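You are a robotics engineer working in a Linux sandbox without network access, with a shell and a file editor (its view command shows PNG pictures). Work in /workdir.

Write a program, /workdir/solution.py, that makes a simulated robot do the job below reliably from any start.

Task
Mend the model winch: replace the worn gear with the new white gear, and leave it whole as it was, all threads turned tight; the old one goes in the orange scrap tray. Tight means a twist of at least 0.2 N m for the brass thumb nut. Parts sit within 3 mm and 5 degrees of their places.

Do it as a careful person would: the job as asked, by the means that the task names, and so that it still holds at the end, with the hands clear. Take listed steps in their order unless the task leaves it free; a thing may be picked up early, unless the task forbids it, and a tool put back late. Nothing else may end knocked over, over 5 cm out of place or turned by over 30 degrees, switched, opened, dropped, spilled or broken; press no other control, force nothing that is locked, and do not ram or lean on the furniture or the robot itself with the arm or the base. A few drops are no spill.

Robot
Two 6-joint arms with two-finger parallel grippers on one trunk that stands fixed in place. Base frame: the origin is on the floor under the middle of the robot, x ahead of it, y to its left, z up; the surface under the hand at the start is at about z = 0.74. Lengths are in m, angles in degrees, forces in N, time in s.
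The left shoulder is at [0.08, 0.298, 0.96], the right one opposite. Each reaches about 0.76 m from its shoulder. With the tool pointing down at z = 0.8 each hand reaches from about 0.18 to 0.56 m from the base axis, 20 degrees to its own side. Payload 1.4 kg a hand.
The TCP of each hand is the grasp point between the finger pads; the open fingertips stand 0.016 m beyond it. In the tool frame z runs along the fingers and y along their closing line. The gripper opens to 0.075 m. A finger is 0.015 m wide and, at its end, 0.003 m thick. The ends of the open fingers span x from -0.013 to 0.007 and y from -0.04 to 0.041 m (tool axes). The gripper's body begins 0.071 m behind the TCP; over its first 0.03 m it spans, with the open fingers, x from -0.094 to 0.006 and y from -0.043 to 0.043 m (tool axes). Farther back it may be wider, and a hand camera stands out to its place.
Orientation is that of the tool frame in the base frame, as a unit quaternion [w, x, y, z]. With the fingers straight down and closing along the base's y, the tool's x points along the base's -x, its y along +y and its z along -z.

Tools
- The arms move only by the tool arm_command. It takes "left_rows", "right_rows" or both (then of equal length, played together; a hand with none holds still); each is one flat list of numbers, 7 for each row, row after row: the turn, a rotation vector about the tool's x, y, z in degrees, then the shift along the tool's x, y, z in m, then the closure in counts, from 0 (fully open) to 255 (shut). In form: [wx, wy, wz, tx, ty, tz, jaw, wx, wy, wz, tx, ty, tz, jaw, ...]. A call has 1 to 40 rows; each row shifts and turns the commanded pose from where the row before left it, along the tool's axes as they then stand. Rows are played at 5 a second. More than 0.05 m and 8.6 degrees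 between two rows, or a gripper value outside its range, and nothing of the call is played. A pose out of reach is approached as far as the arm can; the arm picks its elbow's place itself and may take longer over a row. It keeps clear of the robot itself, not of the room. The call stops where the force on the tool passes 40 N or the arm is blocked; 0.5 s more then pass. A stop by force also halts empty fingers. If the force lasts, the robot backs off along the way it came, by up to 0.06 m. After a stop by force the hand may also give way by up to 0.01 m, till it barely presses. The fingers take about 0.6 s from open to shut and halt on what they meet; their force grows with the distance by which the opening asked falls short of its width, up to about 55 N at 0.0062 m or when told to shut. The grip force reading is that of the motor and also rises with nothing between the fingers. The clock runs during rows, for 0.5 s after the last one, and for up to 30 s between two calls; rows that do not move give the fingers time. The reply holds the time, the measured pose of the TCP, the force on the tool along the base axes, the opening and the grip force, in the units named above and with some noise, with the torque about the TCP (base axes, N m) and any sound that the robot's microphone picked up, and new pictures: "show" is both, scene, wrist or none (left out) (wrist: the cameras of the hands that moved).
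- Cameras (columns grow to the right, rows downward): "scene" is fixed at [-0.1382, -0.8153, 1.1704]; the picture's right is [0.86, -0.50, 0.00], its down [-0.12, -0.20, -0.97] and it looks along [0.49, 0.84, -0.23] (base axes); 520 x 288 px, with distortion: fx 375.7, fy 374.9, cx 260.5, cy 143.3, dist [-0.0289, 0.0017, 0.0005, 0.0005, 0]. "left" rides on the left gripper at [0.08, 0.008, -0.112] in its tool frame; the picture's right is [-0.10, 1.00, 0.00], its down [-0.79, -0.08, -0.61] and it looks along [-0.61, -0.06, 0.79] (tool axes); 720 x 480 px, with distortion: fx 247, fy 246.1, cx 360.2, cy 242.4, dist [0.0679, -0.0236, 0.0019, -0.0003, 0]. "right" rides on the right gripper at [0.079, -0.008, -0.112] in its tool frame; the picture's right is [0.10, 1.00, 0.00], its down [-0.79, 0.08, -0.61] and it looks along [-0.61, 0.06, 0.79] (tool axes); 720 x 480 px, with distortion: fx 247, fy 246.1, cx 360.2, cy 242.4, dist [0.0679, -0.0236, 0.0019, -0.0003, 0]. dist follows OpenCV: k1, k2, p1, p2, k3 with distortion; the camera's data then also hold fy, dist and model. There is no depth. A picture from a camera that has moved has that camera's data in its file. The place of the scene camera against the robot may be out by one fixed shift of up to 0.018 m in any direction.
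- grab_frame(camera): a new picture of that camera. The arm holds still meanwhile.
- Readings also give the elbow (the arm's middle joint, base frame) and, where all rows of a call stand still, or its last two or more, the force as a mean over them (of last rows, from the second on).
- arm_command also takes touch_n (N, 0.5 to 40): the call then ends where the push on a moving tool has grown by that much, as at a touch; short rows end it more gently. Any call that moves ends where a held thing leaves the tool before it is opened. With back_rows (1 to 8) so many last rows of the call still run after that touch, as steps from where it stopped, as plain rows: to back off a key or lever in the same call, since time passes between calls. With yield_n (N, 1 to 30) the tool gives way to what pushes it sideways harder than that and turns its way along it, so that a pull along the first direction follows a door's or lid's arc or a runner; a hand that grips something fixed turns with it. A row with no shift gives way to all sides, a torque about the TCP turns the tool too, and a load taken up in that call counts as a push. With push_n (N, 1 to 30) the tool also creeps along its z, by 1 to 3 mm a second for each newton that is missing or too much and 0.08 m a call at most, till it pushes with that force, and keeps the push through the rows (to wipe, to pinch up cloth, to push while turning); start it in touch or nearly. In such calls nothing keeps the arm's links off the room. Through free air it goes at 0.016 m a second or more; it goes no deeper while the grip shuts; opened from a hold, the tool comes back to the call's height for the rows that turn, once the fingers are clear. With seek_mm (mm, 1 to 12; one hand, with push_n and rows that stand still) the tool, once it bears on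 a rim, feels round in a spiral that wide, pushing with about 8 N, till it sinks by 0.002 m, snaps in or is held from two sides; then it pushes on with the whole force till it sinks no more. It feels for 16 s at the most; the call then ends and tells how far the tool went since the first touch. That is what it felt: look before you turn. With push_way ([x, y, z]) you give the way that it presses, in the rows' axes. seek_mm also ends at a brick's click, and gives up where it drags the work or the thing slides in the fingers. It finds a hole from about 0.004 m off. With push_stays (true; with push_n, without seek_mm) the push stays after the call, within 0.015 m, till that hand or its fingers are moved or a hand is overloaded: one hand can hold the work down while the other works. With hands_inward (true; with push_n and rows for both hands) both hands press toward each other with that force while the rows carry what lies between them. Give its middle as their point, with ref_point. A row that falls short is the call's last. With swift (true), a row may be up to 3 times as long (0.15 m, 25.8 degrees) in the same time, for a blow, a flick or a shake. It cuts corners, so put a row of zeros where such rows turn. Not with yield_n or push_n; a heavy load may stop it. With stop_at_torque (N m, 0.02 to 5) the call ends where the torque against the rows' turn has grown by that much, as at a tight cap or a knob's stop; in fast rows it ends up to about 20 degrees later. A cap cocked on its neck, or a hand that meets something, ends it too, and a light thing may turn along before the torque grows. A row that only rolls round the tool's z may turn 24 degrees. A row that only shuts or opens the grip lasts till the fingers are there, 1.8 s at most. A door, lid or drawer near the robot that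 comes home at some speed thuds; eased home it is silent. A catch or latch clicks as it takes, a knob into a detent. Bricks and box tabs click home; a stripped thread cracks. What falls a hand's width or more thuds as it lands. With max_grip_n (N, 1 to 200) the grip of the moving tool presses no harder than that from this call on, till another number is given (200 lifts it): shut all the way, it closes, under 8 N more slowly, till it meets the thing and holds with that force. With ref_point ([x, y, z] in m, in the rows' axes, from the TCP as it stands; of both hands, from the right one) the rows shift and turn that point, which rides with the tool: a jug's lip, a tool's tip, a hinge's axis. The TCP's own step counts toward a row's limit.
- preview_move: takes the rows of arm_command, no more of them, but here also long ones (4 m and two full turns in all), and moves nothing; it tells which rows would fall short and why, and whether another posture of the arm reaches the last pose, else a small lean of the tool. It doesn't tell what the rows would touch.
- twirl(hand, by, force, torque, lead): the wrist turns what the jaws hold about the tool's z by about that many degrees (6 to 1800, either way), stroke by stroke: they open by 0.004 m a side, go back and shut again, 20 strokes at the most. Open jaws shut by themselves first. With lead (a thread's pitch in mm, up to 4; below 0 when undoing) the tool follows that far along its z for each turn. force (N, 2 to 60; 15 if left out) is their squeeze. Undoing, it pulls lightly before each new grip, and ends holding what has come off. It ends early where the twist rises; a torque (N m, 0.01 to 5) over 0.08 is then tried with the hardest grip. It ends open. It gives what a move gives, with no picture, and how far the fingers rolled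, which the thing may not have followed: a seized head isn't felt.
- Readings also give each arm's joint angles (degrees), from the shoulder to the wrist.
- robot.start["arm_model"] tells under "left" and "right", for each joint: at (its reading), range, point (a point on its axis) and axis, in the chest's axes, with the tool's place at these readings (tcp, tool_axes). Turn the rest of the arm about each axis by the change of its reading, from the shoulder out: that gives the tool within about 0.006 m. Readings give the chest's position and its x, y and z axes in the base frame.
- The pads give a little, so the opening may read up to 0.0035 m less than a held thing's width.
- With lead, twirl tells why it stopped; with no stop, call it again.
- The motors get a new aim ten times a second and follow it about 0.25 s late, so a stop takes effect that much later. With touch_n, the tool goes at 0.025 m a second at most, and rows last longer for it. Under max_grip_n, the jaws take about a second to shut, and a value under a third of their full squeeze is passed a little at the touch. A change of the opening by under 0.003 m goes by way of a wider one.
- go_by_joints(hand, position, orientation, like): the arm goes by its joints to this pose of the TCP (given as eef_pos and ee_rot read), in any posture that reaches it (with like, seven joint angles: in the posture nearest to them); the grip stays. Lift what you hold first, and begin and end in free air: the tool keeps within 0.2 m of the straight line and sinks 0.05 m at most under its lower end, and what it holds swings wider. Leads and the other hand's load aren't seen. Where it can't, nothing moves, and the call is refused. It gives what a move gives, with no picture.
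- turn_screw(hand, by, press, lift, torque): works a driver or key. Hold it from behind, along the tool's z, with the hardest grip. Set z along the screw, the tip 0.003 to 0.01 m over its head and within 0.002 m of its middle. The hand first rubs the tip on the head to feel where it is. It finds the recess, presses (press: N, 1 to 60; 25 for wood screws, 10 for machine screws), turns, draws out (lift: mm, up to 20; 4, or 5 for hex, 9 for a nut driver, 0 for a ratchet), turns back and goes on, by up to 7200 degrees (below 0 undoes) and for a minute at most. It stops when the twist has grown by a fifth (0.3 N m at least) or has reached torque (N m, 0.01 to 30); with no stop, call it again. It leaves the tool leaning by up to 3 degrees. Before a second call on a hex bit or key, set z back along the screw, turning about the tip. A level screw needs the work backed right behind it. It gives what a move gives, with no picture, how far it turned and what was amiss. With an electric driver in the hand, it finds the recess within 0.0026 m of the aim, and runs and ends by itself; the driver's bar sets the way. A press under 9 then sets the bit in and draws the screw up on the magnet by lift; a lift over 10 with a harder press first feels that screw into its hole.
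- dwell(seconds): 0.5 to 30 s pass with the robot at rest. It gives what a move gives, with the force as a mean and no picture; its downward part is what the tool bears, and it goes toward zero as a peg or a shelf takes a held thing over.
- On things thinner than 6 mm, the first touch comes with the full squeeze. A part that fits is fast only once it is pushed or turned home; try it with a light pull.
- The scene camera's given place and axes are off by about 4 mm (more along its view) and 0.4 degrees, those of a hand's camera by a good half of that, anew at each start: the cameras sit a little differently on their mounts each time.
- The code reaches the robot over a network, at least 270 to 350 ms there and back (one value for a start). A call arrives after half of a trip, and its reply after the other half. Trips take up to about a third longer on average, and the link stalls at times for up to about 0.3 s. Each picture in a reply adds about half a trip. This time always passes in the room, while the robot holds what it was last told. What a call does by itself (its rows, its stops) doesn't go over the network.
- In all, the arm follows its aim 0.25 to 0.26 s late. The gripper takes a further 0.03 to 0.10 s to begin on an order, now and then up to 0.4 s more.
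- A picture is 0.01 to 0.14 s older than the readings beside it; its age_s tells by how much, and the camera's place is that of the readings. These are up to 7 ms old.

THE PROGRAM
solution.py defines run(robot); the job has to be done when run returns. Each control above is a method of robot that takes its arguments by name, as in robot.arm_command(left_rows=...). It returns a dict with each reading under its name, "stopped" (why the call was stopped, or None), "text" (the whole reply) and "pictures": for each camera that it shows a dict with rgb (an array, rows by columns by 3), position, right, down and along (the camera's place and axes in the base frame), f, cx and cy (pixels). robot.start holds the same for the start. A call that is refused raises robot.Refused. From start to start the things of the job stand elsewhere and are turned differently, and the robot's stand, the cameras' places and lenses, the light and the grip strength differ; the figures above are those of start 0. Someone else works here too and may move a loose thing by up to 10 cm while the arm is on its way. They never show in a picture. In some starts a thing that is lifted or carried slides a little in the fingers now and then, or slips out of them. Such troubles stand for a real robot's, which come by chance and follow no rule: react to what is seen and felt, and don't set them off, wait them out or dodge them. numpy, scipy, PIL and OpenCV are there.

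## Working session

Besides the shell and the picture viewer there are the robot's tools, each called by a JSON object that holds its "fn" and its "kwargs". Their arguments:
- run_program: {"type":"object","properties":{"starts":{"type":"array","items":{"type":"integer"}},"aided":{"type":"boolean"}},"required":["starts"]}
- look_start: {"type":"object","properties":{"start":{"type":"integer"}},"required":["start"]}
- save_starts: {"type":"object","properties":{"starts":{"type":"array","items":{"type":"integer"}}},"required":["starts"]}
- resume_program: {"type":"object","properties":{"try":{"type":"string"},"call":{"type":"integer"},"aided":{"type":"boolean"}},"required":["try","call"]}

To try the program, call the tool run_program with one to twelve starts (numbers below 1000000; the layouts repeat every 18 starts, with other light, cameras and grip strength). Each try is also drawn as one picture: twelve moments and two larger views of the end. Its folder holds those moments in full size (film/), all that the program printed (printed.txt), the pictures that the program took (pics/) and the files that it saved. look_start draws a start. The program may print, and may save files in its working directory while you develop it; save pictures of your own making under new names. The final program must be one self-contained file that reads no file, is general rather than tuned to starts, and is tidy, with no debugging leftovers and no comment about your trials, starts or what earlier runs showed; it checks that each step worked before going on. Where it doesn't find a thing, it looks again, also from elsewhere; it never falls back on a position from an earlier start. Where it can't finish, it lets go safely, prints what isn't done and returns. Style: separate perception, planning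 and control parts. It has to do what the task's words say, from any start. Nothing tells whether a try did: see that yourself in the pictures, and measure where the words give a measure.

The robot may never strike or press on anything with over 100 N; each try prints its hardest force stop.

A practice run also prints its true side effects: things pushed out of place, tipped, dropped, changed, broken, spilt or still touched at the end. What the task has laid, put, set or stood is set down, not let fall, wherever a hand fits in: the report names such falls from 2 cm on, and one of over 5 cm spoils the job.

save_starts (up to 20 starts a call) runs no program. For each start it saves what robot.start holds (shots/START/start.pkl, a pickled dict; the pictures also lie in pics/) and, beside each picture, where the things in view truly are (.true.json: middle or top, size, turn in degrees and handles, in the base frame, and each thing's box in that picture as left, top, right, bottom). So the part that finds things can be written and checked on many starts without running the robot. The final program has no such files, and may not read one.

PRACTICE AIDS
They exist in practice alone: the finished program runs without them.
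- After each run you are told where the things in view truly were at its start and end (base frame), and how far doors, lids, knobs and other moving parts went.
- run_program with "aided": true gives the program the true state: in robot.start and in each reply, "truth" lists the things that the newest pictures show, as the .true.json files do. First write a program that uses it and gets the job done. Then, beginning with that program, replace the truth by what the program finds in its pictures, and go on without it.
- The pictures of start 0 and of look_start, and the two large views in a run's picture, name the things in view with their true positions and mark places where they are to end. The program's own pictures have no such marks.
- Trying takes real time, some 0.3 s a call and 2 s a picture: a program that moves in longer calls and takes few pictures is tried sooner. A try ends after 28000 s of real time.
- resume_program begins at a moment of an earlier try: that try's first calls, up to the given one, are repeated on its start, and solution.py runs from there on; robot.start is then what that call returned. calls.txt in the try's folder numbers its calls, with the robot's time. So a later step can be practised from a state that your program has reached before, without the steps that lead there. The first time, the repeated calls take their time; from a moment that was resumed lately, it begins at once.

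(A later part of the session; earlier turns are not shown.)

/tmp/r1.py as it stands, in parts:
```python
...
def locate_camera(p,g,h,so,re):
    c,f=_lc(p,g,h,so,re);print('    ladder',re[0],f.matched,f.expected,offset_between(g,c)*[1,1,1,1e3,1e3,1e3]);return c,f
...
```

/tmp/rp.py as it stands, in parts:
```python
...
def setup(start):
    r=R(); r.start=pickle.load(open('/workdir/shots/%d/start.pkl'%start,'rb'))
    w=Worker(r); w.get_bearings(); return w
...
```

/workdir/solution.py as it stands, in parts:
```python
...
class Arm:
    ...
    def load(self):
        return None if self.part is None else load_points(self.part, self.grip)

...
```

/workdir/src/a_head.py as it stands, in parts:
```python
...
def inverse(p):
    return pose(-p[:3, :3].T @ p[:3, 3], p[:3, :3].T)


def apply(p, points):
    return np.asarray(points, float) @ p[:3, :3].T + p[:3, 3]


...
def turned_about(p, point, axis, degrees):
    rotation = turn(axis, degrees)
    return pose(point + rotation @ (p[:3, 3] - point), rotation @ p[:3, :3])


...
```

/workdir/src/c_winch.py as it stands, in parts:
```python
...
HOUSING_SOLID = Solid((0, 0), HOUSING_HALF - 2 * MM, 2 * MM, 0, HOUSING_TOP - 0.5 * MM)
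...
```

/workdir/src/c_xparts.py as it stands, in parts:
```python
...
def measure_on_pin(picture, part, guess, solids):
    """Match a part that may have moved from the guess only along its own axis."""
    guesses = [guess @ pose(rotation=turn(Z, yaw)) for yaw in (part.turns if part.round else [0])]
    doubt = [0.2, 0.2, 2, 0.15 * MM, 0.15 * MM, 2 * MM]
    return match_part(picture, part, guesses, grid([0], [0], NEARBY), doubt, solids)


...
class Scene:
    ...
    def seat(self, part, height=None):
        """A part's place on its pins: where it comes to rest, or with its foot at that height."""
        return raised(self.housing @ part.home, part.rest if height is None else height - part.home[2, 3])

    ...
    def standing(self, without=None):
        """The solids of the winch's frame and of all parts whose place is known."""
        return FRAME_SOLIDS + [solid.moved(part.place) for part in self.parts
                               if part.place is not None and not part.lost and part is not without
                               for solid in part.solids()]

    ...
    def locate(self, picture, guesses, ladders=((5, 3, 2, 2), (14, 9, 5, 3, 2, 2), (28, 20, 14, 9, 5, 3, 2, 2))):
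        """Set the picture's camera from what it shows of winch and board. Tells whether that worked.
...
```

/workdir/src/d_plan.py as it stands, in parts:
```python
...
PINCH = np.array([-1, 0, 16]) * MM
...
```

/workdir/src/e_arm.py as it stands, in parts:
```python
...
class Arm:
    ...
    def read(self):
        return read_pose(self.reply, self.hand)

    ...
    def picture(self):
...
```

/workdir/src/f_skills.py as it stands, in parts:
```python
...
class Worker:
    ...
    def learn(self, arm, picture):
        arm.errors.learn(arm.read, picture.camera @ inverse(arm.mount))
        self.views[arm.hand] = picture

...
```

```bash
cd /workdir; cat src/b_picture.py src/dev_trace.py; cat mk.sh /tmp/ed.py /tmp/rp.py; ls runs | tail -50
```

```text
# ======================================================================================
# Perception: pictures and edge fitting
# ======================================================================================

# Contrasts: weights on log(r, g, b) whose sum is higher on the inner side of an edge,
# and the range of that sum that counts.
GREEN, NOT_GREEN = (-1, 1, 0, -0.2, 0.45), (1, -1, 0, -0.6, 0.1)
WOOD, PAPER = (1, 0, -1, -0.12, 0.42), (-1, 0, 1, -0.5, 0.1)
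BLUE, BROWN, STEEL = (0, -1, 1, -0.4, 0.8), (0.2, -1, 0.2, -9, 9), (0, -1, 1, -0.4, 0.1)
DARK, DULL = (-1 / 3, -1 / 3, -1 / 3, -9, 9), (-1, 0, 0, -9, 9)
WHITE, NOT_WHITE = (0, 0, 1, -9, 9), (0, 0, -1, -9, 9)
RED, NOT_RED, LIT_RED = (1, -1, 0, 0.1, 0.9), (-1, 1, 0, -0.9, -0.1), (1, -0.6, 0, -9, 9)
BRASS, ORANGE = (0.3, 0.7, -1, 0.25, 0.9), (1, 0, -1, 0.4, 1.2)

# Hues as log(r / g) and log(g / b).
HUES = {"wood": (0.13, 0.28), "pale": (-0.03, -0.02), "green": (-0.46, 0.33), "blue": (-0.34, -0.74),
        "orange": (0.59, 0.66), "brass": (0.21, 0.8), "red": (0.85, 0.12)}


class Picture:
    """A picture of a hand camera, with its lens and the readings that came with it."""

    def __init__(self, reply, hand):
        shot = reply["pictures"][hand]
        self.rgb = np.asarray(shot["rgb"], np.float32)
        gripper_grey = np.median(self.rgb[-100:-10, 300:420].reshape(-1, 3), 0) + 1
        self.rgb = self.rgb * (gripper_grey.mean() / gripper_grey)
        self.logs = np.log(self.rgb + 12)
        self.size = np.array(self.rgb.shape[1::-1])
        self.focal = np.array([shot["f"], shot.get("fy", shot["f"])], float)
        self.centre = np.array([shot["cx"], shot["cy"]], float)
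        self.dist = np.array(shot.get("dist", np.zeros(5)), float)
        axes = Rotation.from_matrix(np.array([shot["right"], shot["down"], shot["along"]]).T)
        self.read_camera = pose(shot["position"], axes.as_matrix())
        self.read_tool = read_pose(reply, hand)
        self.gap = reply[hand + "_finger_gap"]
        self.covered = np.zeros(self.rgb.shape[:2], bool)
        self.camera, self.located = None, False

    def project(self, points):
        """Pixels of points that are given in the camera's frame."""
        depth = np.maximum(points[..., 2], 1e-3)
        x, y = points[..., 0] / depth, points[..., 1] / depth
        r2 = np.minimum(x * x + y * y, 3.2)
        k1, k2, p1, p2, k3 = self.dist
        gain = 1 + r2 * (k1 + r2 * (k2 + r2 * k3))
        bent = np.stack([x * gain + 2 * p1 * x * y + p2 * (r2 + 2 * x * x),
                         y * gain + p1 * (r2 + 2 * y * y) + 2 * p2 * x * y], -1)
        return np.clip(bent * self.focal + self.centre, -5000, 5000)

    def pixels(self, points):
        """Pixels of points that are given in the board frame."""
        return self.project(apply(inverse(self.camera), points))

    def shows(self, pixels, border=4):
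        """Which pixels lie in the picture and clear of the gripper."""
        inside = np.all((pixels >= border) & (pixels < self.size - border), -1)
        at = np.clip(np.round(pixels).astype(int), 0, self.size - 1)
        return inside & ~self.covered[at[..., 1], at[..., 0]]

    def colours(self, pixels):
        at = np.clip(pixels, 0, self.size - 1.001)
        low = at.astype(int)
        u, v = low[..., 0], low[..., 1]
        a, b = (at - low)[..., :1], (at - low)[..., 1:]
        return ((1 - b) * ((1 - a) * self.rgb[v, u] + a * self.rgb[v, u + 1])
                + b * ((1 - a) * self.rgb[v + 1, u] + a * self.rgb[v + 1, u + 1]))

    def rise(self, pixels, normals, edges):
        """How much the contrast of each edge is higher just inside these pixels than just outside."""
        levels, contrast = [], edges.contrast
        for side in (-1.2, 1.2):
            at = np.clip(np.round(pixels + side * normals).astype(int), 0, self.size - 1)
            level = (self.logs[at[..., 1], at[..., 0]] * contrast[:, :3]).sum(-1)
            levels.append(np.clip(level, contrast[:, 3], contrast[:, 4]))
        return np.where(edges.either, np.abs(levels[0] - levels[1]), levels[0] - levels[1])

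    def find_edges(self, pixels, normals, edges, reach):
        """Offset along each normal, and strength, of the best edge within reach pixels."""
        half, contrast = 4, edges.contrast
        steps = np.arange(-reach - 3, reach + 3.01, 0.5)
        colours = self.colours(pixels[:, None] + steps[:, None] * normals[:, None])
        profile = np.clip((np.log(colours + 12) * contrast[:, None, :3]).sum(-1), contrast[:, 3:4], contrast[:, 4:])
        middle = np.arange(half + 2, len(steps) - half - 2)
        response = sum(profile[:, middle - k] - profile[:, middle + k] for k in range(1, half + 1))
        response = np.where(edges.either[:, None], np.abs(response), response)
        best = np.argmax(response * (1 - 0.3 * (steps[middle] / reach) ** 2), 1)
        row, at = np.arange(len(pixels)), middle[best]
        inner = (colours[row, at - half] + colours[row, at - half - 1]) / 2
        outer = (colours[row, at + half] + colours[row, at + half + 1]) / 2
        window = colours[row[:, None], at[:, None] + np.arange(-half, half + 1)] - outer[:, None]
        span = inner - outer
        share = np.clip((window * span[:, None]).sum(-1) / ((span ** 2).sum(-1)[:, None] + 1e-6), 0, 1)
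        offset = steps[at - half] + 0.5 * (share.sum(1) - (share[:, 0] + share[:, -1]) / 2)
        return offset, response[row, best] / half


class Edges:
    """Sample points on the outlines of a model, each with its direction and contrast.

    An edge counts from its least contrast on, with either sign if so marked. A fine edge is sought only
    once the model is nearly in place. One with a rounding is the outline of a rod about its line.
    """

    FIELDS = ("point", "along", "outward", "contrast", "least", "rounding", "weight", "fine", "either")

    def __init__(self, **fields):
        self.__dict__.update(fields)

    @classmethod
    def make(cls, point, along, outward, contrast, least, rounding=0.0, weight=1.0, fine=False, either=False):
        n = len(point)
        return cls(point=point, along=np.broadcast_to(along, (n, 3)),
                   outward=np.broadcast_to(outward, (n, 3)), contrast=np.broadcast_to(contrast, (n, 5)),
                   least=np.full(n, least), rounding=np.full(n, rounding),
                   weight=np.full(n, weight), fine=np.full(n, fine), either=np.full(n, either))

    @classmethod
    def line(cls, start, end, outward, contrast, least, step, **more):
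        start, end = np.asarray(start, float), np.asarray(end, float)
        count = max(2, int(np.linalg.norm(end - start) / step) + 1)
        return cls.make(np.linspace(start, end, count), unit(end - start), outward, contrast, least, **more)

    @classmethod
    def ring(cls, centre, radius, contrast, least, count, **more):
        angle = np.linspace(0, 2 * np.pi, count, endpoint=False)
        outward = np.stack([np.cos(angle), np.sin(angle), 0 * angle], 1)
        return cls.make(centre + radius * outward, np.cross(Z, outward), outward, contrast, least, **more)

    @classmethod
    def teeth(cls, height, root, tip, count, contrast, least):
        """The outline of a toothed wheel's upper face: roots, flanks and tips."""
        parts, flank = [], (root + tip) / 2
        for phase, radius, slant in ((-0.24, flank, -73), (0, tip, 0), (0.24, flank, 73), (0.5, root, 0)):
            angle = (np.arange(count) + phase) * 2 * np.pi / count
            radial = np.stack([np.cos(angle), np.sin(angle), 0 * angle], 1)
            outward = radial @ turn(Z, slant).T
            parts.append(cls.make(radius * radial + height * Z, np.cross(Z, outward), outward, contrast, least))
        return cls.join(parts)

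    @classmethod
    def join(cls, parts):
        return cls(**{f: np.concatenate([getattr(p, f) for p in parts]) for f in cls.FIELDS})

    def only(self, chosen):
        return Edges(**{f: getattr(self, f)[chosen] for f in self.FIELDS})

    def moved(self, by):
        moved = self.only(slice(None))
        moved.point = apply(by, self.point)
        moved.along, moved.outward = self.along @ by[:3, :3].T, self.outward @ by[:3, :3].T
        return moved

    def seen(self, picture, in_camera):
        """Outline points in the model, their pixels, and outward normals in the picture."""
        side = unit(np.cross(self.along, self.point - inverse(in_camera)[:3, 3]))
        side *= np.sign((side * self.outward).sum(1))[:, None]
        points = self.point + self.rounding[:, None] * side
        pixels = picture.project(apply(in_camera, points))
        tangent = unit(picture.project(apply(in_camera, points + 1e-4 * self.along)) - pixels)
        normals = np.stack([-tangent[:, 1], tangent[:, 0]], 1)
        beside = picture.project(apply(in_camera, points + 1e-4 * side)) - pixels
        return points, pixels, normals * np.sign((normals * beside).sum(1))[:, None]


class Solid:
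    """An upright prism with rounded corners that hides what lies behind it."""

    def __init__(self, centre, half, radius, bottom, top, frame=None):
        self.half, self.radius = np.broadcast_to(half, 2), radius
        self.bottom, self.top = bottom, top
        self.frame = (np.eye(4) if frame is None else frame) @ pose((*centre, 0))

    def moved(self, by):
        return Solid((0, 0), self.half, self.radius, self.bottom, self.top, by @ self.frame)

    def corners(self, margin=0.0):
        angle = np.arange(0.5, 12) * np.pi / 6
        ways = np.stack([np.cos(angle), np.sin(angle)], 1)
        rim = np.sign(ways) * self.half + ways * (self.radius + margin)
        return apply(self.frame, [(*xy, z) for xy in rim for z in (self.bottom, self.top)])

    def distance(self, points):
        points = apply(inverse(self.frame), points)
        aside = np.linalg.norm(np.maximum(np.abs(points[:, :2]) - self.half, 0), axis=1) - self.radius
        return np.maximum(aside, np.maximum(points[:, 2] - self.top, self.bottom - points[:, 2]))

    def hides(self, points, eye, margin=1.2 * MM):
        into = inverse(self.frame)
        points = apply(into, points)
        ray = apply(into, eye) - points
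        rise = np.maximum(ray[:, 2], 1e-6)
        enter = np.clip((self.bottom - margin - points[:, 2]) / rise, 0, 1)
        leave = np.clip((self.top + margin - points[:, 2]) / rise, 0, 1)
        shares = enter[:, None] + (leave - enter)[:, None] * np.linspace(0, 1, 11)
        beyond = np.abs(points[:, None, :2] + shares[..., None] * ray[:, None, :2]) - self.half
        crossed = (np.linalg.norm(np.maximum(beyond, 0), axis=-1) < self.radius + margin).any(1)
        return crossed & (leave > enter) & (points[:, 2] < self.top - 0.2 * MM)


def in_sight(points, eye, solids):
    clear = np.ones(len(points), bool)
    for solid in solids:
        clear &= ~solid.hides(points, eye)
    return clear


def upright_outline(eye, centre, half, bottom, top, contrast, least, step, inset, rounding=0.0, **more):
    """The four sides (+x, -x, +y, -y) of a box's silhouette as seen from the eye."""
    sides = []
    for outward, along, depth, length in ((X, Y, *half), (-X, Y, *half), (Y, X, *half[::-1]), (-Y, X, *half[::-1])):
        middle = np.array([*centre, 0.0])
        facing = (eye - middle) @ outward > depth
        middle += outward * (depth - rounding) + Z * (bottom + rounding if facing else top - rounding)
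        sides.append(Edges.line(middle - along * (length - inset), middle + along * (length - inset),
                                outward + Z * (-0.5 if facing else 0.5), contrast, least, step,
                                rounding=rounding, **more))
    return sides


class Fit:
    """A model's pose in the camera's frame, and how well the picture bears it out."""

    def __init__(self, in_camera, expected, matched):
        self.in_camera, self.expected, self.matched = in_camera, expected, matched
        self.share = matched / max(expected, 1)


def nudged(p, step):
    return p @ pose(step[3:], Rotation.from_rotvec(step[:3]).as_matrix())


def search_edges(picture, model, guesses, shifts):
    """Of all guesses (poses in the camera's frame) with all shifts, the one that suits the picture best."""
    best, best_score = guesses[0], -np.inf
    for guess in guesses:
        edges = model(inverse(guess)[:3, 3])
        points, _, normals = edges.seen(picture, guess)
        pixels = picture.project(apply(guess, points + shifts[:, None]))
        rise = np.clip(picture.rise(pixels, normals, edges) / edges.least, -1, 2.5)
        scores = (rise * edges.weight * picture.shows(pixels)).sum(1)
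        if scores.max() > best_score:
            best, best_score = guess @ pose(shifts[scores.argmax()]), scores.max()
    return best


def fit_edges(picture, model, guess, doubt, reaches):
    """Move a model from the guess until its edges lie on those of the picture.

    model(eye) gives the edges that can be seen from a place in the model's frame;
    doubt is how far the guess may be out: three turns in degrees, three shifts in m.
    """
    doubt = np.r_[np.radians(doubt[:3]), doubt[3:]]
    step, fit = np.zeros(6), Fit(guess, 0, 0)
    for reach in reaches:
        current = nudged(guess, step)
        edges = model(inverse(current)[:3, 3])
        edges = edges.only(~edges.fine | (reach <= 3))
        points, pixels, normals = edges.seen(picture, current)
        shown = picture.shows(pixels)
        edges, points, pixels, normals = edges.only(shown), points[shown], pixels[shown], normals[shown]
        if len(points) < 6:
            return Fit(current, 0, 0)
        offset, strength = picture.find_edges(pixels, normals, edges, reach)
        found = pixels + offset[:, None] * normals
        weight = edges.weight * (strength > edges.least) * picture.shows(found)

        def misses(at):
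            return ((picture.project(apply(nudged(guess, at), points)) - found) * normals).sum(1)

        slopes = np.stack([misses(step + 1e-6 * e) - misses(step) for e in np.eye(6)], 1) / 1e-6
        base, start = misses(step), step
        for scale in np.geomspace(reach / 2, max(0.4, reach / 6), 5):
            miss = base + slopes @ (step - start)
            trust = weight / (1 + (miss / scale) ** 2) / max(0.7, reach / 4) ** 2
            normal = slopes.T @ (slopes * trust[:, None]) + np.diag(1 / doubt ** 2)
            step = step - np.linalg.solve(normal, slopes.T @ (trust * miss) + step / doubt ** 2)
        matched = int(((np.abs(misses(step)) < 0.9) & (weight > 0)).sum())
        fit = Fit(nudged(guess, step), len(points), matched)
    return fit


# ======================================================================================
# Perception: the gripper in its own picture
# ======================================================================================

FINGER_LINES = (((7, 2.55, 13), (7, 6.28, -8), (0, 1, 0), 2.3),
                ((7, 8.64, -16), (7, 20.78, -45), (0, 1, 0), 3.4),
                ((-10.42, 0, 10), (-25.9, 0, -12), (-1, -0.3, 0.5), 3.7),
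                ((2, 0.06, 16), (-4, 0.06, 16), (0, -1, 0.5), 1.9),
                ((5.94, 0.6, 16), (5.94, 1.6, 16), (0.5, 0, 1), 0.3))
FINGER_HULL = np.array([(7, 0, 16), (7, 3, 16), (-7, 0, 16), (7, 8, -12), (7, 25, -50),
                        (7, 25, -65), (-45, 0, -40)]) * MM


def finger_edges(gap):
    return Edges.join([Edges.line((np.array(a) * MM + Y * gap / 2) * (1, side, 1),
                                  (np.array(b) * MM + Y * gap / 2) * (1, side, 1),
                                  np.array(outward, float) * (1, side, 1), DARK, 0.3, step * MM)
                       for a, b, outward, step in FINGER_LINES for side in (-1, 1)])


def find_mount(picture):
    """The camera's true pose on the tool, from the outline of the open fingers."""
    tool_in_camera = inverse(picture.read_camera) @ picture.read_tool
    edges = finger_edges(picture.gap)
    span = np.arange(-9, 9.1) * MM
    guess = search_edges(picture, lambda eye: edges, [tool_in_camera], grid(span, span, span))
    fit = fit_edges(picture, lambda eye: edges, guess, [0.01] * 3 + [3 * MM] * 3, (3, 2, 2))
    return inverse(fit.in_camera), fit.share


def cover_gripper(picture, mount):
    """Mark the pixels that show the gripper itself."""
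    mask = np.zeros(picture.covered.shape, np.uint8)
    into = inverse(mount)
    for side in (-1, 1):
        corners = picture.project(apply(into, (FINGER_HULL + Y * picture.gap / 2) * (1, side, 1)))
        cv2.fillConvexPoly(mask, cv2.convexHull(np.round(corners).astype(np.int32)), 1)
    rack = picture.project(apply(into, np.array([(7, -45, -60), (7, 45, -60)]) * MM))
    mask[int(rack[:, 1].min()):] = 1
    picture.covered = cv2.dilate(mask, np.ones((7, 7), np.uint8)) > 0



import time as _time, traceback as _tb
RESUME=None  # (folder, step index)
_T={'f':None,'r':None,'d':0,'t':0}
TRUE_NAME={'first thumb nut':'brass thumb nut','second thumb nut':'brass thumb nut','drum':'winch drum','scrap tray':'orange scrap tray'}
def tilt_of(p): return np.degrees(np.arccos(np.clip(p[2, 2], -1, 1)))
def tyaw(t): return yaw_of(t@pose(rotation=POINTING_DOWN))
def tr(*a):
    _T['f'].write('%d %.0fs %s%s\n'%(_T['r'].n,_T['t'],' '*_T['d'],' '.join(str(x) for x in a)));_T['f'].flush()
def mm(p): return '(%.1f %.1f %.1f)'%tuple(p[:3,3]*1e3) if p is not None else None
def _wrap(cls,name,enter=None,leave=None):
    f=getattr(cls,name)
    def g(s,*a,**k):
        if enter: tr(name,enter(s,*a,**k))
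        _T['d']+=bool(enter)
        try: out=f(s,*a,**k)
        except Trouble as t:
            if not getattr(t,'told',0): t.told=1;tr('TROUBLE',t);print('TROUBLE',_T['r'].n,t)
            raise
        finally: _T['d']-=bool(enter)
        if leave: tr('=',name,leave(s,out,*a,**k))
        return out
    setattr(cls,name,g)
def _tru(arm,part):
    T=arm.reply.get('truth') or []
    for t in T:
        if t['name']=='winch repair board' and 'centre' in t: _T['O']=np.array([t['centre'][0]+.04,t['centre'][1],.753])
    c=[((np.array(t['centre'])-_T['O']-part.height/2*Z)*1e3,t) for t in T if t['name']==TRUE_NAME.get(part.name,part.name) and 'centre' in t and 'O' in _T]
    if not c or part.place is None: return ''
    c,t=min(c,key=lambda c:np.linalg.norm(c[0]-part.place[:3,3]*1e3));return 'true(%.0f %.0f %.0f y%.0f t%.0f)'%(*c,t['yaw'],t['tilt'])
def _st(arm):
    t=arm.tool;r=arm.reply
    return '%s %s y%.0f t%.0f gap %.1f F%s M%.2f'%(arm.hand[0],mm(t),tyaw(t),180-tilt_of(t),arm.gap*1e3,r[arm.hand+'_ft_force'],arm.twist())
def _pt(arm,part): return '%s %s y%.1f t%.1f %s'%(part.name[:6],mm(part.place),yaw_of(part.place),tilt_of(part.place),_tru(arm,part)) if part.place is not None else part.name+' ?'
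_lc=locate_camera
def locate_camera(p,*a):
    c,f=_lc(p,*a);p.fit=f;return c,f
_fe=fit_edges
def fit_edges(p,*a):
    f=_fe(p,*a);p.last=f;return f
_T['mp']=['','','']
_mp=match_part
def match_part(p,*a):
    o=_mp(p,*a);_T['mp']=_T['mp'][-2:]+['%d/%d'%(p.last.matched,p.last.expected)];return o
_look=Worker.look
def look(s,arm):
    b=arm.tool;p=_look(s,arm);_T['arm']=arm;_T['t']=arm.reply['time_s']
    _T['r'].note('look',p.camera@inverse(arm.mount),arm.mount,arm.hand,{q.name:(q.place,q.mounted) for q in s.scene.parts},s.scene.housing,arm.part and arm.part.name,arm.grip)
    o=offset_between(b,arm.tool)
    tr('look',_st(arm),'fit %d/%d'%(p.fit.matched,p.fit.expected),'' if p.located else 'UNLOCATED','jump %.1fmm %.1fd'%(np.linalg.norm(o[3:])*1e3,np.linalg.norm(o[:3])),*([_pt(arm,arm.part),' '.join(_T['mp'])] if arm.part else []))
    return p
Worker.look=look
_play=Arm.play
def play(s,aims,*a,**k):
    try: return _play(s,aims,*a,**k)
    finally:
        _T['t']=s.reply['time_s'];e=[x for x in extra(s.reply) if x.strip() and 'picture' not in x]
        if e: tr('REPLY',_st(s),' | '.join(e)[:300])
Arm.play=play
_wrap(Scene,'measure',leave=lambda s,o,p,part,g=None:('%s %s %d/%d'%(o,_pt(_T['arm'],part),p.last.matched,p.last.expected)))
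_wrap(Worker,'find',lambda s,p:p.name)
_wrap(Worker,'park',leave=None)
_wrap(Worker,'travel',lambda s,a,t,**k:'%s %s y%.0f t%.0f'%(a.hand,mm(t),tyaw(t),180-tilt_of(t)))
_wrap(Worker,'align',leave=lambda s,o,a,g,t,w=None:'%s of %s'%(a.misses(g())*[1e3,1e3,1],t*[1e3,1e3,1]))
_wrap(Worker,'take',lambda s,p,pl:p.name)
_wrap(Worker,'lower',lambda s,a,g,w:mm(g()),lambda s,o,a,*_:'lacks %.1f %s'%(o*1e3,_st(a)))
_wrap(Worker,'feel_onto_pins',lambda s,a,at:mm(s.scene.seat(a.part)),lambda s,o,*_:o)
_wrap(Worker,'free_hands',lambda s:'')
_wrap(Worker,'set_down',lambda s,a,*_:a.part.name)
_wrap(Worker,'thread',lambda s,a,*_:a.part.name)
_wrap(NutTurner,'__init__',lambda s,w,n,way:'%s %d'%(n.name,way),lambda s,o,*_:'%s tilt %d %d..%d'%(s.arm.hand,s.tilt,s.first,s.last))
_wrap(NutTurner,'turn',leave=lambda s,o,*a,**k:'%s turns %.2f rise %.1f %s'%(a,s.turns,s.rise*1e3,_st(s.arm)))
import copy as _cp
def _state(w):
    return _cp.deepcopy(dict(housing=w.scene.housing,parts=[p.__dict__ for p in w.scene.parts],
        arms=[{k:(v.__dict__ if k=='errors' else _pack({x:y for x,y in v.items() if x!='pictures'}) if k=='reply' else v) for k,v in a.__dict__.items() if k not in('robot','chain')} for a in w.arms]))
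def _restore(w,st):
    w.scene.housing=st['housing']
    for p,d in zip(w.scene.parts,st['parts']): p.__dict__.update(d)
    for a,d in zip(w.arms,st['arms']): a.errors.__dict__.update(d.pop('errors'));a.__dict__.update(d)
_see=see_through
_T['k']=0
def see_through(w,step,part):
    k=_T['k'];_T['k']+=1
    if RESUME and k<RESUME[1]: return
    if RESUME and k==RESUME[1]:
        n=[e for e in stream('/workdir/runs/'+RESUME[0]) if e[0]=='note' and e[2]=='state' and e[3]==k][0];_restore(w,n[4]);_T['r'].n=n[1]
        while _T['r'].k<n[1]: _T['r'].put('call','skipped',{},{});_T['r'].k+=1
    _T['r'].note('state',k,_state(w));tr('STEP',k,step.__name__,part.name);_see(w,step,part)
_run=run
def run(robot):
    robot=Logged(robot,(RESUME[0],0) if RESUME else None);robot.k=0;_T['r']=robot;_T['f']=open('trace.txt','w');t0=_time.time()
    if RESUME: Worker.get_bearings=lambda s:None
    try: _run(robot)
    finally: robot.dump();print('calls',robot.n,'robot time',_T['t'],'real %.0f cpu %.0f'%(_time.time()-t0,_time.process_time()))
#!/bin/bash
cd /workdir/src; cat [a-g]_*.py ${1:+dev_log.py $@} > ../solution.py
def sub(f,a,b,n=1):
    f='/workdir/src/'+f;s=open(f).read();assert s.count(a)>=1,(f,a);open(f,'w').write(s.replace(a,b) if n==0 else s.replace(a,b,n))
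def between(f,a,b,new):
    f='/workdir/src/'+f;s=open(f).read();i=s.index(a);j=s.index(b,i+1) if b else len(s);open(f,'w').write(s[:i]+new+s[j:])
import sys,pickle,json,glob,numpy as np
exec(''.join(open(f).read() for f in sorted(glob.glob('/workdir/src/[a-g]_*.py'))))
np.set_printoptions(precision=1,suppress=True,linewidth=200)
class R:
    class Refused(Exception): pass
def setup(start):
    r=R(); r.start=pickle.load(open('/workdir/shots/%d/start.pkl'%start,'rb'))
    w=Worker(r); w.get_bearings(); return w
def load(w,folder,n,hand,gap):
    arm=w.arms[HANDS.index(hand)];p0=Picture(arm.robot.start,hand);nom=inverse(p0.read_camera)@p0.read_tool
    f='/workdir/runs/%s/pics/%03d_%s'%(folder,n,hand);d=json.load(open(f+'.json'));d['rgb']=cv2.imread(f+'.png')[...,::-1]
    cam=pose(d['position'],Rotation.from_matrix(np.array([d['right'],d['down'],d['along']]).T).as_matrix());t=cam@nom
    x,y,z,ww=Rotation.from_matrix(t[:3,:3]).as_quat()
    arm.reply={'pictures':{hand:d},hand+'_ee_rot':[ww,x,y,z],hand+'_eef_pos':t[:3,3],hand+'_finger_gap':gap}
    return arm
def draw(p,scene,name):
    eye=p.camera[:3,3];e=Edges.join([housing_edges(eye).moved(scene.housing),board_edges(eye)]);e=e.only(in_sight(e.point,eye,scene.standing()))
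    pts,px,nm=e.seen(p,inverse(p.camera));sh=p.shows(px);off,st=p.find_edges(px,nm,e,2)
    im=cv2.resize(np.clip(p.rgb,0,255).astype(np.uint8)[...,::-1],None,fx=2,fy=2)
    for q,o,t,l,v in zip(px,off,st,e.least,sh):
        if v: cv2.circle(im,tuple((2*q+.5).astype(int).tolist()),2,(0,255,0) if t>l and abs(o)<.9 else (0,0,255),-1)
    cv2.imwrite(name,im[:800])
024_start72
024_start73
024_start74
024_start75
024_start77
024_start78
024_start80
024_start82
024_start83
024_start84
024_start85
024_start89
025_start101
025_start102
025_start103
025_start104
025_start105
025_start106
025_start107
025_start90
025_start91
025_start94
025_start97
025_start98
026_start100
026_start1012
026_start2003
026_start31337
026_start45678
026_start500001
026_start777777
026_start92
026_start93
026_start95
026_start96
026_start99
028_start120
028_start127
028_start131
028_start136
028_start141
028_start148
028_start152
028_start161
028_start165
028_start173
028_start178
028_start45678
029_start148
030_start127
```

```bash
cd /workdir; ls runs/029_start148 runs/029_start148/pics runs/030_start127/pics; sed -n 95,112p runs/028_start148/calls.txt | cut -c1-200; ls runs/028_start148/pics | tr '\n' ' ' | cut -c1-1200; grep -h "= __init__" runs/02[24]*/trace.txt | awk '{print $(NF-3),$(NF-1),$NF}' | awk -F'[ .]+' '{d=$4-$3; if(d<0)d=-d; print $2, d}' | sort -n | uniq -c
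```

```text
runs/029_start148:
calls.txt
film
film.png
pics
printed.txt
solution.py

runs/029_start148/pics:
134_left.json
134_left.png
135_scene.json
135_scene.png

runs/030_start127/pics:
193_left.json
193_left.png
194_scene.json
194_scene.png
95 231.0 s arm_command
96 232.1 s arm_command
97 233.4 s arm_command
98 233.7 s grab_frame
99 240.3 s arm_command
100 244.6 s arm_command
101 245.6 s arm_command
102 246.7 s arm_command
103 247.0 s grab_frame
104 253.4 s arm_command
105 255.4 s arm_command
106 257.0 s arm_command
107 260.7 s arm_command
108 262.3 s arm_command
109 262.6 s grab_frame
110 264.2 s arm_command
111 265.2 s arm_command
112 266.4 s arm_command
000_left.json 000_left.png 000_right.json 000_right.png 000_scene.json 000_scene.png 003_left.json 003_left.png 005_left.json 005_left.png 009_right.json 009_right.png 011_right.json 011_right.png 015_left.json 015_left.png 019_left.json 019_left.png 026_left.json 026_left.png 029_left.json 029_left.png 031_left.json 031_left.png 039_left.json 039_left.png 047_left.json 047_left.png 054_left.json 054_left.png 056_left.json 056_left.png 063_left.json 063_left.png 070_left.json 070_left.png 076_left.json 076_left.png 081_left.json 081_left.png 091_left.json 091_left.png 100_left.json 100_left.png 102_left.json 102_left.png 108_left.json 108_left.png 112_left.json 112_left.png 119_left.json 119_left.png 125_left.json 125_left.png 131_left.json 131_left.png 133_left.json 133_left.png 135_left.json 135_left.png 138_left.json 138_left.png 143_left.json 143_left.png 149_left.json 149_left.png 154_left.json 154_left.png 159_left.json 159_left.png 165_left.json 165_left.png 170_left.json 170_left.png 176_left.json 176_left.png 179_left.json 179_left.png 184_left.json 184_left.png 189_left.json 189_left.png 
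     25 0 230
     18 0 235
      6 8 220
     16 8 225
      1 16 155
      1 16 170
      1 16 180
      2 24 155
      1 32 120
      1 32 125
```

```bash
cd /workdir; cat runs/029_start148/calls.txt | tail -5; cat runs/029_start148/printed.txt; cat runs/029_start148/solution.py; python3 - <<'E'
import json,cv2,numpy as np
for f in ['028_start148/pics/131_left','028_start148/pics/133_left','029_start148/pics/134_left','028_start148/pics/135_left']:
    d=json.load(open('runs/'+f+'.json'));print(f,d['position'],d['right'])
ims=[cv2.imread('runs/'+f+'.png')[60:380,160:560] for f in ['028_start148/pics/133_left','029_start148/pics/134_left','028_start148/pics/135_left']]
cv2.imwrite('v/a.png',cv2.resize(np.hstack(ims),None,fx=1.4,fy=1.4))
E
```

```text
102 246.7 s arm_command
103 247.0 s grab_frame
104 253.4 s arm_command
105 253.7 s grab_frame
106 254.3 s grab_frame
time_s: 253.4
left_eef_pos: [0.5309, 0.1923, 0.852]
left_ee_rot: [0.097, -0.558, 0.817, 0.11]
left_ft_force: [-4.4, 0.7, -0.4]
left_ft_torque: [0.0, 0.02, -0.02]
left_finger_gap: 0.0248
left_grip_force: 30.8
left_joint angles: [13.6, 58.5, 0.0, 45.5, 78.1, 106.9, 82.6]
left_elbow: [0.2956, 0.2412, 1.0991]
right_eef_pos: [0.1994, -0.4001, 0.9996]
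right_ee_rot: [-0.001, 0.001, 1.0, 0.0]
right_ft_force: [0.5, -0.8, -0.4]
right_ft_torque: [-0.02, 0.03, -0.04]
right_finger_gap: 0.0754
right_grip_force: 0.0
right_joint angles: [-28.7, -13.6, 0.0, 112.0, 81.6, 90.1, -28.5]
right_elbow: [0.025, -0.2808, 1.2177]
left joints allow a turn about the tool's z of: [30.0, -30.0]
chest position: [0.0002, -0.0, 0.9598]
chest axes: [[1.0, 0.0, 0.0], [0.0, 1.0, 0.0], [0.0, 0.0, 1.0]]
left {'name': 'bearing bar', 'centre': [0.531, 0.135, 0.823], 'size': [0.148, 0.028, 0.008], 'yaw': -90.0, 'tilt': 0, 'foot_top_z': [0.819, 0.827]}
left {'name': 'brass thumb nut', 'centre': [0.531, 0.194, 0.847], 'size': [0.026, 0.026, 0.014], 'yaw': 117.0, 'tilt': 1, 'foot_top_z': [0.839, 0.854]}
left {'name': 'brass thumb nut', 'centre': [0.53, 0.073, 0.834], 'size': [0.026, 0.026, 0.014], 'yaw': -90.0, 'tilt': 0, 'foot_top_z': [0.827, 0.841]}
scene {'name': 'bearing bar', 'centre': [0.531, 0.135, 0.823], 'size': [0.148, 0.028, 0.008], 'yaw': -90.0, 'tilt': 0, 'foot_top_z': [0.819, 0.827]}
scene {'name': 'brass thumb nut', 'centre': [0.531, 0.194, 0.847], 'size': [0.026, 0.026, 0.014], 'yaw': 117.0, 'tilt': 1, 'foot_top_z': [0.839, 0.854]}
scene {'name': 'brass thumb nut', 'centre': [0.53, 0.073, 0.834], 'size': [0.026, 0.026, 0.014], 'yaw': -90.0, 'tilt': 0, 'foot_top_z': [0.827, 0.841]}
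def run(robot):
    s=robot.start
    print(s['text'][:900])
    for cam in ('left','scene'):
        r=robot.grab_frame(camera=cam)
        for t in r.get('truth') or []:
            if 'nut' in t['name'] or 'bar' in t['name']: print(cam,{k:v for k,v in t.items() if k!='box'})
028_start148/pics/131_left [0.559, 0.3042, 0.9385] [0.977, -0.2086, -0.0449]
028_start148/pics/133_left [0.4917, 0.092, 0.955] [-0.893, 0.4375, 0.1052]
029_start148/pics/134_left [0.4914, 0.0918, 0.9369] [-0.8932, 0.4386, 0.0993]
028_start148/pics/135_left [0.4303, 0.2248, 0.9644] [0.2905, 0.9556, 0.0502]
```

View /workdir/v/a.png

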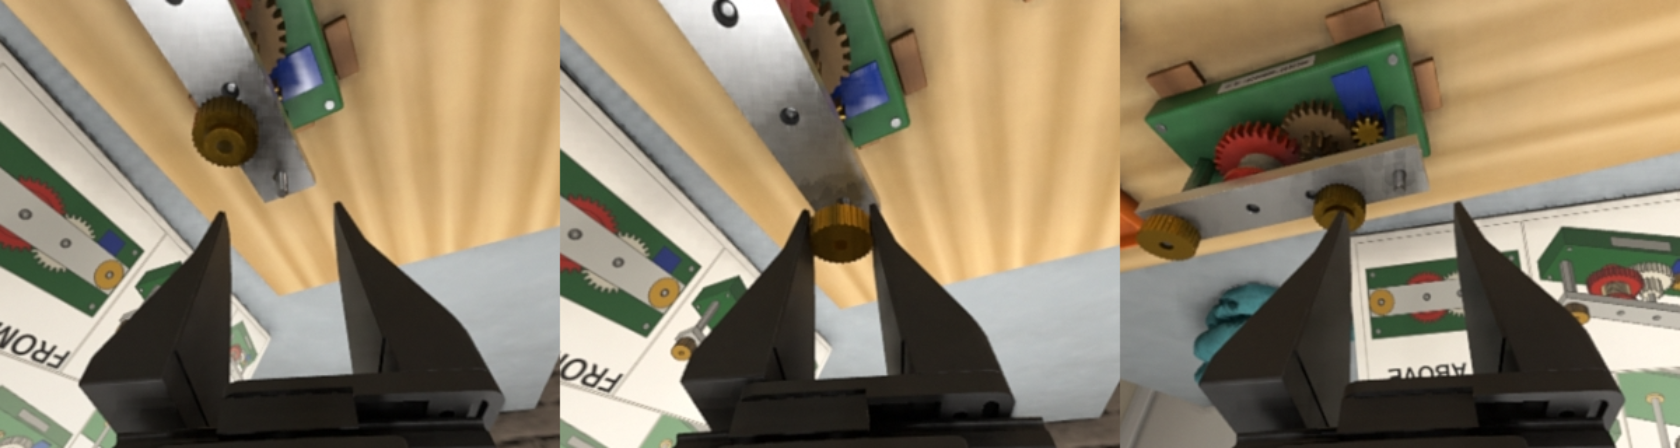

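```bash
cd /workdir; ls shots | tr '\n' ' '; cat > /tmp/t148.py <<'E'
exec(open('/tmp/rp.py').read())
for start,seq in ((148,[('028_start148',n,.045) for n in (119,125,131)]+[('029_start148',134,.0248),('028_start148',133,.045)]),
                  (127,[('028_start127',n,.045) for n in sorted(int(f[-12:-9]) for f in glob.glob('/workdir/runs/028_start127/pics/*_left.png')) if 170<n<192]+[('030_start127',193,.0248)])):
    w=setup(start);sc=w.scene
    for folder,n,gap in seq:
        arm=load(w,folder,n,'left',gap);p=arm.picture();g=arm.tool
        best=None
        for gg in [g]+[turned_about(g,apply(g,arm.chain.wrist),a,4) for a in (X,-X,Y,-Y)]:
            for lad in ((5,3,2,2),(14,9,5,3,2,2),(28,20,14,9,5,3,2,2)):
                c,f=locate_camera(p,gg@arm.mount,sc.housing,sc.standing(),lad)
                if f.share>.6: print('   ',lad[0],f.matched,f.expected,apply(c@inverse(arm.mount),PINCH)*1e3)
        ok=sc.locate(p,[g@arm.mount]);t=p.camera@inverse(arm.mount)
        nut=sc.nuts[0];f,m=measure_on_pin(p,nut,sc.seat(nut),[HOUSING_SOLID]+sc.standing(without=nut))
        print(start,n,ok,'map',apply(g,PINCH)*1e3,'pinch',apply(t,PINCH)*1e3,'read',apply(arm.read,PINCH)*1e3,'nut',None if f is None else f[:3,3]*1e3,m)
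        if ok and gap>.03: w.learn(arm,p)
E
python3 /tmp/t148.py 2>&1 | grep -v '^   ' ; python3 /tmp/t148.py 2>&1 | grep -B15 '148 134'
```

```text
0 1 10 11 12 127 13 14 148 15 16 17 18 19 2 20 21 22 23 24 25 26 27 28 29 3 30 31 32 33 34 35 36 37 38 39 4 40 41 42 43 44 45 45678 46 47 48 49 5 50 51 52 53 6 7 8 9 148 119 True map [ 8.5 86.9 89.8] pinch [ 0.5 62.6 83.5] read [532.  198.8 832.6] nut [-0.1 62.2 79.4] 67
148 125 True map [ 1.  63.  85.8] pinch [ 0.6 62.7 85.5] read [532.5 199.2 834.9] nut [-0.1 62.4 79.9] 64
148 131 True map [-0.3 61.1 85.3] pinch [ 0.1 61.9 85.7] read [531.6 197.6 834.7] nut [-0.  62.4 80.4] 65
148 134 True map [ 0.6 62.1 87.9] pinch [ 1.3 60.6 86.9] read [532.  197.6 836.7] nut None 20
148 133 True map [  0.2  62.5 105.9] pinch [  0.3  60.6 104.4] read [531.6 198.  854.8] nut None 9
127 174 True map [ -0.7 -56.1  85.9] pinch [ -0.2 -60.4  84.1] read [478.9  74.2 835.7] nut None 9
127 178 True map [ -0.7 -61.5  84.9] pinch [ -0.7 -62.2  85.2] read [478.4  73.1 836.5] nut None 8
127 183 True map [ -0.8 -61.1  85.2] pinch [ -0.4 -60.3  85. ] read [478.3  74.2 836.5] nut None 4
127 190 True map [ -0.2 -61.3  83.6] pinch [ -0.8 -62.1  83.8] read [478.4  73.2 835.2] nut None 5
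127 193 True map [ -0.3 -64.   89.4] pinch [ -0.8 -67.4  89.6] read [479.   71.  842.1] nut None 5
    28 196 220 [ 0.1 61.9 85.7]
    14 196 220 [ 0.1 61.9 85.7]
    28 196 220 [ 0.1 61.9 85.7]
    28 196 220 [ 0.1 61.9 85.7]
148 131 True map [-0.3 61.1 85.3] pinch [ 0.1 61.9 85.7] read [531.6 197.6 834.7] nut [-0.  62.4 80.4] 65
    5 121 137 [ 1.3 60.6 86.9]
    14 121 137 [ 1.3 60.6 86.9]
    28 121 137 [ 1.3 60.6 86.9]
    14 122 137 [ 1.3 60.5 86.9]
    28 121 137 [ 1.3 60.6 86.9]
    14 121 137 [ 1.3 60.6 86.9]
    28 121 137 [ 1.3 60.6 86.9]
    28 121 137 [ 1.3 60.6 86.9]
    14 120 137 [ 1.3 60.5 86.9]
    28 121 137 [ 1.3 60.5 86.9]
148 134 True map [ 0.6 62.1 87.9] pinch [ 1.3 60.6 86.9] read [532.  197.6 836.7] nut None 20
```

```bash
cd /workdir; cat > solution.py <<'E'
def show(tag,r):
    n=[t for t in r.get('truth') or [] if 'nut' in t['name']]
    n=max(n,key=lambda t:t['centre'][1]) if n else {}
    print(tag,r['left_eef_pos'],r['left_ft_force'],r['left_ft_torque'],r['left_finger_gap'],n.get('centre'),n.get('yaw'),n.get('tilt'))
def run(robot):
    show('start',robot.start)
    show('grip',robot.arm_command(left_rows=[0,0,0,0,0,0,255],max_grip_n=30,show='wrist'))
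    for k in range(12):
        show(k,robot.arm_command(left_rows=[0,0,-14,0,0,0,255],max_grip_n=30,show='wrist'))
E
```

```text
(no output)
```

{"fn": "resume_program", "kwargs": {"try": "028_start148", "call": 103, "aided": true}}

```text
start 148: the program ran to its end; ended at 265 s after 13 calls; force stops 0; side effects: wn nut0 is still touched; picture: runs/032_start148/film.png
truly, at the start (base frame, m): white gear middle [0.443, 0.06, 0.765], turned -81.0 degrees; winch drum middle [0.53, 0.119, 0.798], turned -90.0 degrees; bearing bar middle [0.53, 0.135, 0.823], turned -90.0 degrees; brass thumb nut middle [0.53, 0.197, 0.834], turned -90.0 degrees; brass thumb nut middle [0.53, 0.073, 0.834], turned -90.0 degrees; worn gear middle [0.53, 0.152, 0.789], turned -90.0 degrees; orange scrap tray top [0.545, -0.065, 0.757], turned -90.0 degrees; orange scrap tray middle [0.545, -0.065, 0.763], turned -90.0 degrees; folded club t-shirt middle [0.49, -0.263, 0.771], turned -89.0 degrees; winch repair board middle [0.49, 0.135, 0.75], turned -90.0 degrees; folded club t-shirt middle [0.498, -0.258, 0.75], turned -91.0 degrees; winch housing middle [0.53, 0.135, 0.796], turned -90.0 degrees
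truly, at the end (base frame, m): white gear middle [0.443, 0.06, 0.765], turned -81.0 degrees; winch drum middle [0.53, 0.119, 0.798], turned -90.0 degrees; bearing bar middle [0.53, 0.136, 0.823], turned -90.0 degrees; brass thumb nut middle [0.53, 0.2, 0.842], turned 75.0 degrees; brass thumb nut middle [0.53, 0.074, 0.834], turned -90.0 degrees; worn gear middle [0.53, 0.152, 0.789], turned -90.0 degrees; orange scrap tray top [0.545, -0.065, 0.757], turned -90.0 degrees; winch housing middle [0.53, 0.136, 0.796], turned -90.0 degrees; winch repair board middle [0.49, 0.135, 0.75], turned -90.0 degrees; winch leaflet middle [0.77, 0.312, 0.873], turned -96.0 degrees; orange scrap tray middle [0.545, -0.065, 0.763], turned -90.0 degrees; teal club t-shirt middle [0.804, -0.056, 0.775], its own corners (two of the hem, then the upper outer ends) [[0.83, -0.099, 0.741], [0.793, -0.06, 0.741], [0.829, 0.054, 0.741], [0.838, -0.027, 0.741]], the middle of its top edge [0.823, -0.033, 0.806], 16% lying open; folded club t-shirt middle [0.49, -0.263, 0.771], turned -89.0 degrees; folded club t-shirt middle [0.498, -0.258, 0.75], turned -91.0 degrees
start [0.5329, 0.2019, 0.8504] [0.6, -0.6, -0.5] [0.0, 0.02, 0.0] 0.0454 [0.53, 0.197, 0.84] -47.0 0
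grip [0.5324, 0.2024, 0.8468] [1.5, -0.8, 0.1] [-0.03, 0.0, -0.03] 0.0248 [0.53, 0.198, 0.841] -49.0 0
0 [0.5273, 0.2032, 0.8454] [-3.4, 0.8, -0.7] [0.0, -0.03, -0.06] 0.0248 [0.532, 0.197, 0.847] -36.0 4
1 [0.5259, 0.2029, 0.8408] [2.8, -0.3, -0.8] [0.01, 0.04, -0.01] 0.0248 [0.538, 0.195, 0.85] -23.0 6
2 [0.5394, 0.1994, 0.8514] [4.1, 0.1, 1.9] [0.04, -0.05, -0.01] 0.0248 [0.53, 0.198, 0.841] -20.0 6
3 [0.5361, 0.2011, 0.8478] [1.9, -0.3, 0.6] [0.02, -0.07, 0.01] 0.0248 [0.53, 0.198, 0.842] -13.0 8
4 [0.5353, 0.1999, 0.8468] [3.9, -0.1, 3.9] [-0.02, -0.12, -0.02] 0.0248 [0.53, 0.198, 0.842] -7.0 9
5 [0.5393, 0.2002, 0.85] [3.5, 0.5, 2.3] [-0.03, -0.01, 0.0] 0.0248 [0.53, 0.198, 0.841] 4.0 10
6 [0.5369, 0.2015, 0.848] [-0.9, -1.0, 0.2] [0.01, -0.07, 0.01] 0.0248 [0.53, 0.199, 0.841] 17.0 13
7 [0.5383, 0.2007, 0.8496] [2.6, -0.2, 1.8] [0.03, -0.04, -0.01] 0.0248 [0.53, 0.199, 0.841] 17.0 13
8 [0.5415, 0.2008, 0.8528] [3.6, 0.7, 2.3] [0.05, -0.01, -0.07] 0.0248 [0.53, 0.199, 0.842] 31.0 17
9 [0.5349, 0.2012, 0.8464] [4.4, 0.7, 1.6] [0.02, -0.03, -0.01] 0.0248 [0.531, 0.199, 0.842] 45.0 20
10 [0.55, 0.1987, 0.8634] [5.3, 0.1, 6.3] [-0.01, -0.04, -0.04] 0.0248 [0.53, 0.2, 0.842] 60.0 23
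11 [0.5442, 0.2005, 0.8592] [4.2, -0.4, 3.0] [-0.01, -0.08, 0.01] 0.0248 [0.53, 0.2, 0.842] 75.0 26
```

```bash
cd /workdir; cat > solution.py <<'E'
def show(tag,r):
    n=[t for t in r.get('truth') or [] if 'nut' in t['name']]
    n=max(n,key=lambda t:t['centre'][1]) if n else {}
    print(tag,r['time_s'],r['left_eef_pos'],r['left_joint angles'],r['left_ft_force'],r['left_finger_gap'],n.get('centre'),n.get('yaw'),n.get('tilt'))
def run(robot):
    show('start',robot.start)
    for k in range(2): show('still',robot.arm_command(left_rows=[0,0,0,0,0,0,102]))
    for k in range(3): show('roll',robot.arm_command(left_rows=[0,0,-14,0,0,0,102]))
    for k in range(3): show('back',robot.arm_command(left_rows=[0,0,14,0,0,0,102]))
    show('grip',robot.arm_command(left_rows=[0,0,0,0,0,0,255],max_grip_n=30,show='wrist'))
    for k in range(4): show('still',robot.arm_command(left_rows=[0,0,0,0,0,0,255],show='wrist'))
    for k in range(3):
        show(k,robot.arm_command(left_rows=[0,0,-14,0,0,0,255],max_grip_n=30,show='wrist'))
        for k in range(3): show('still',robot.arm_command(left_rows=[0,0,0,0,0,0,255],show='wrist'))
E
```

```text
(no output)
```

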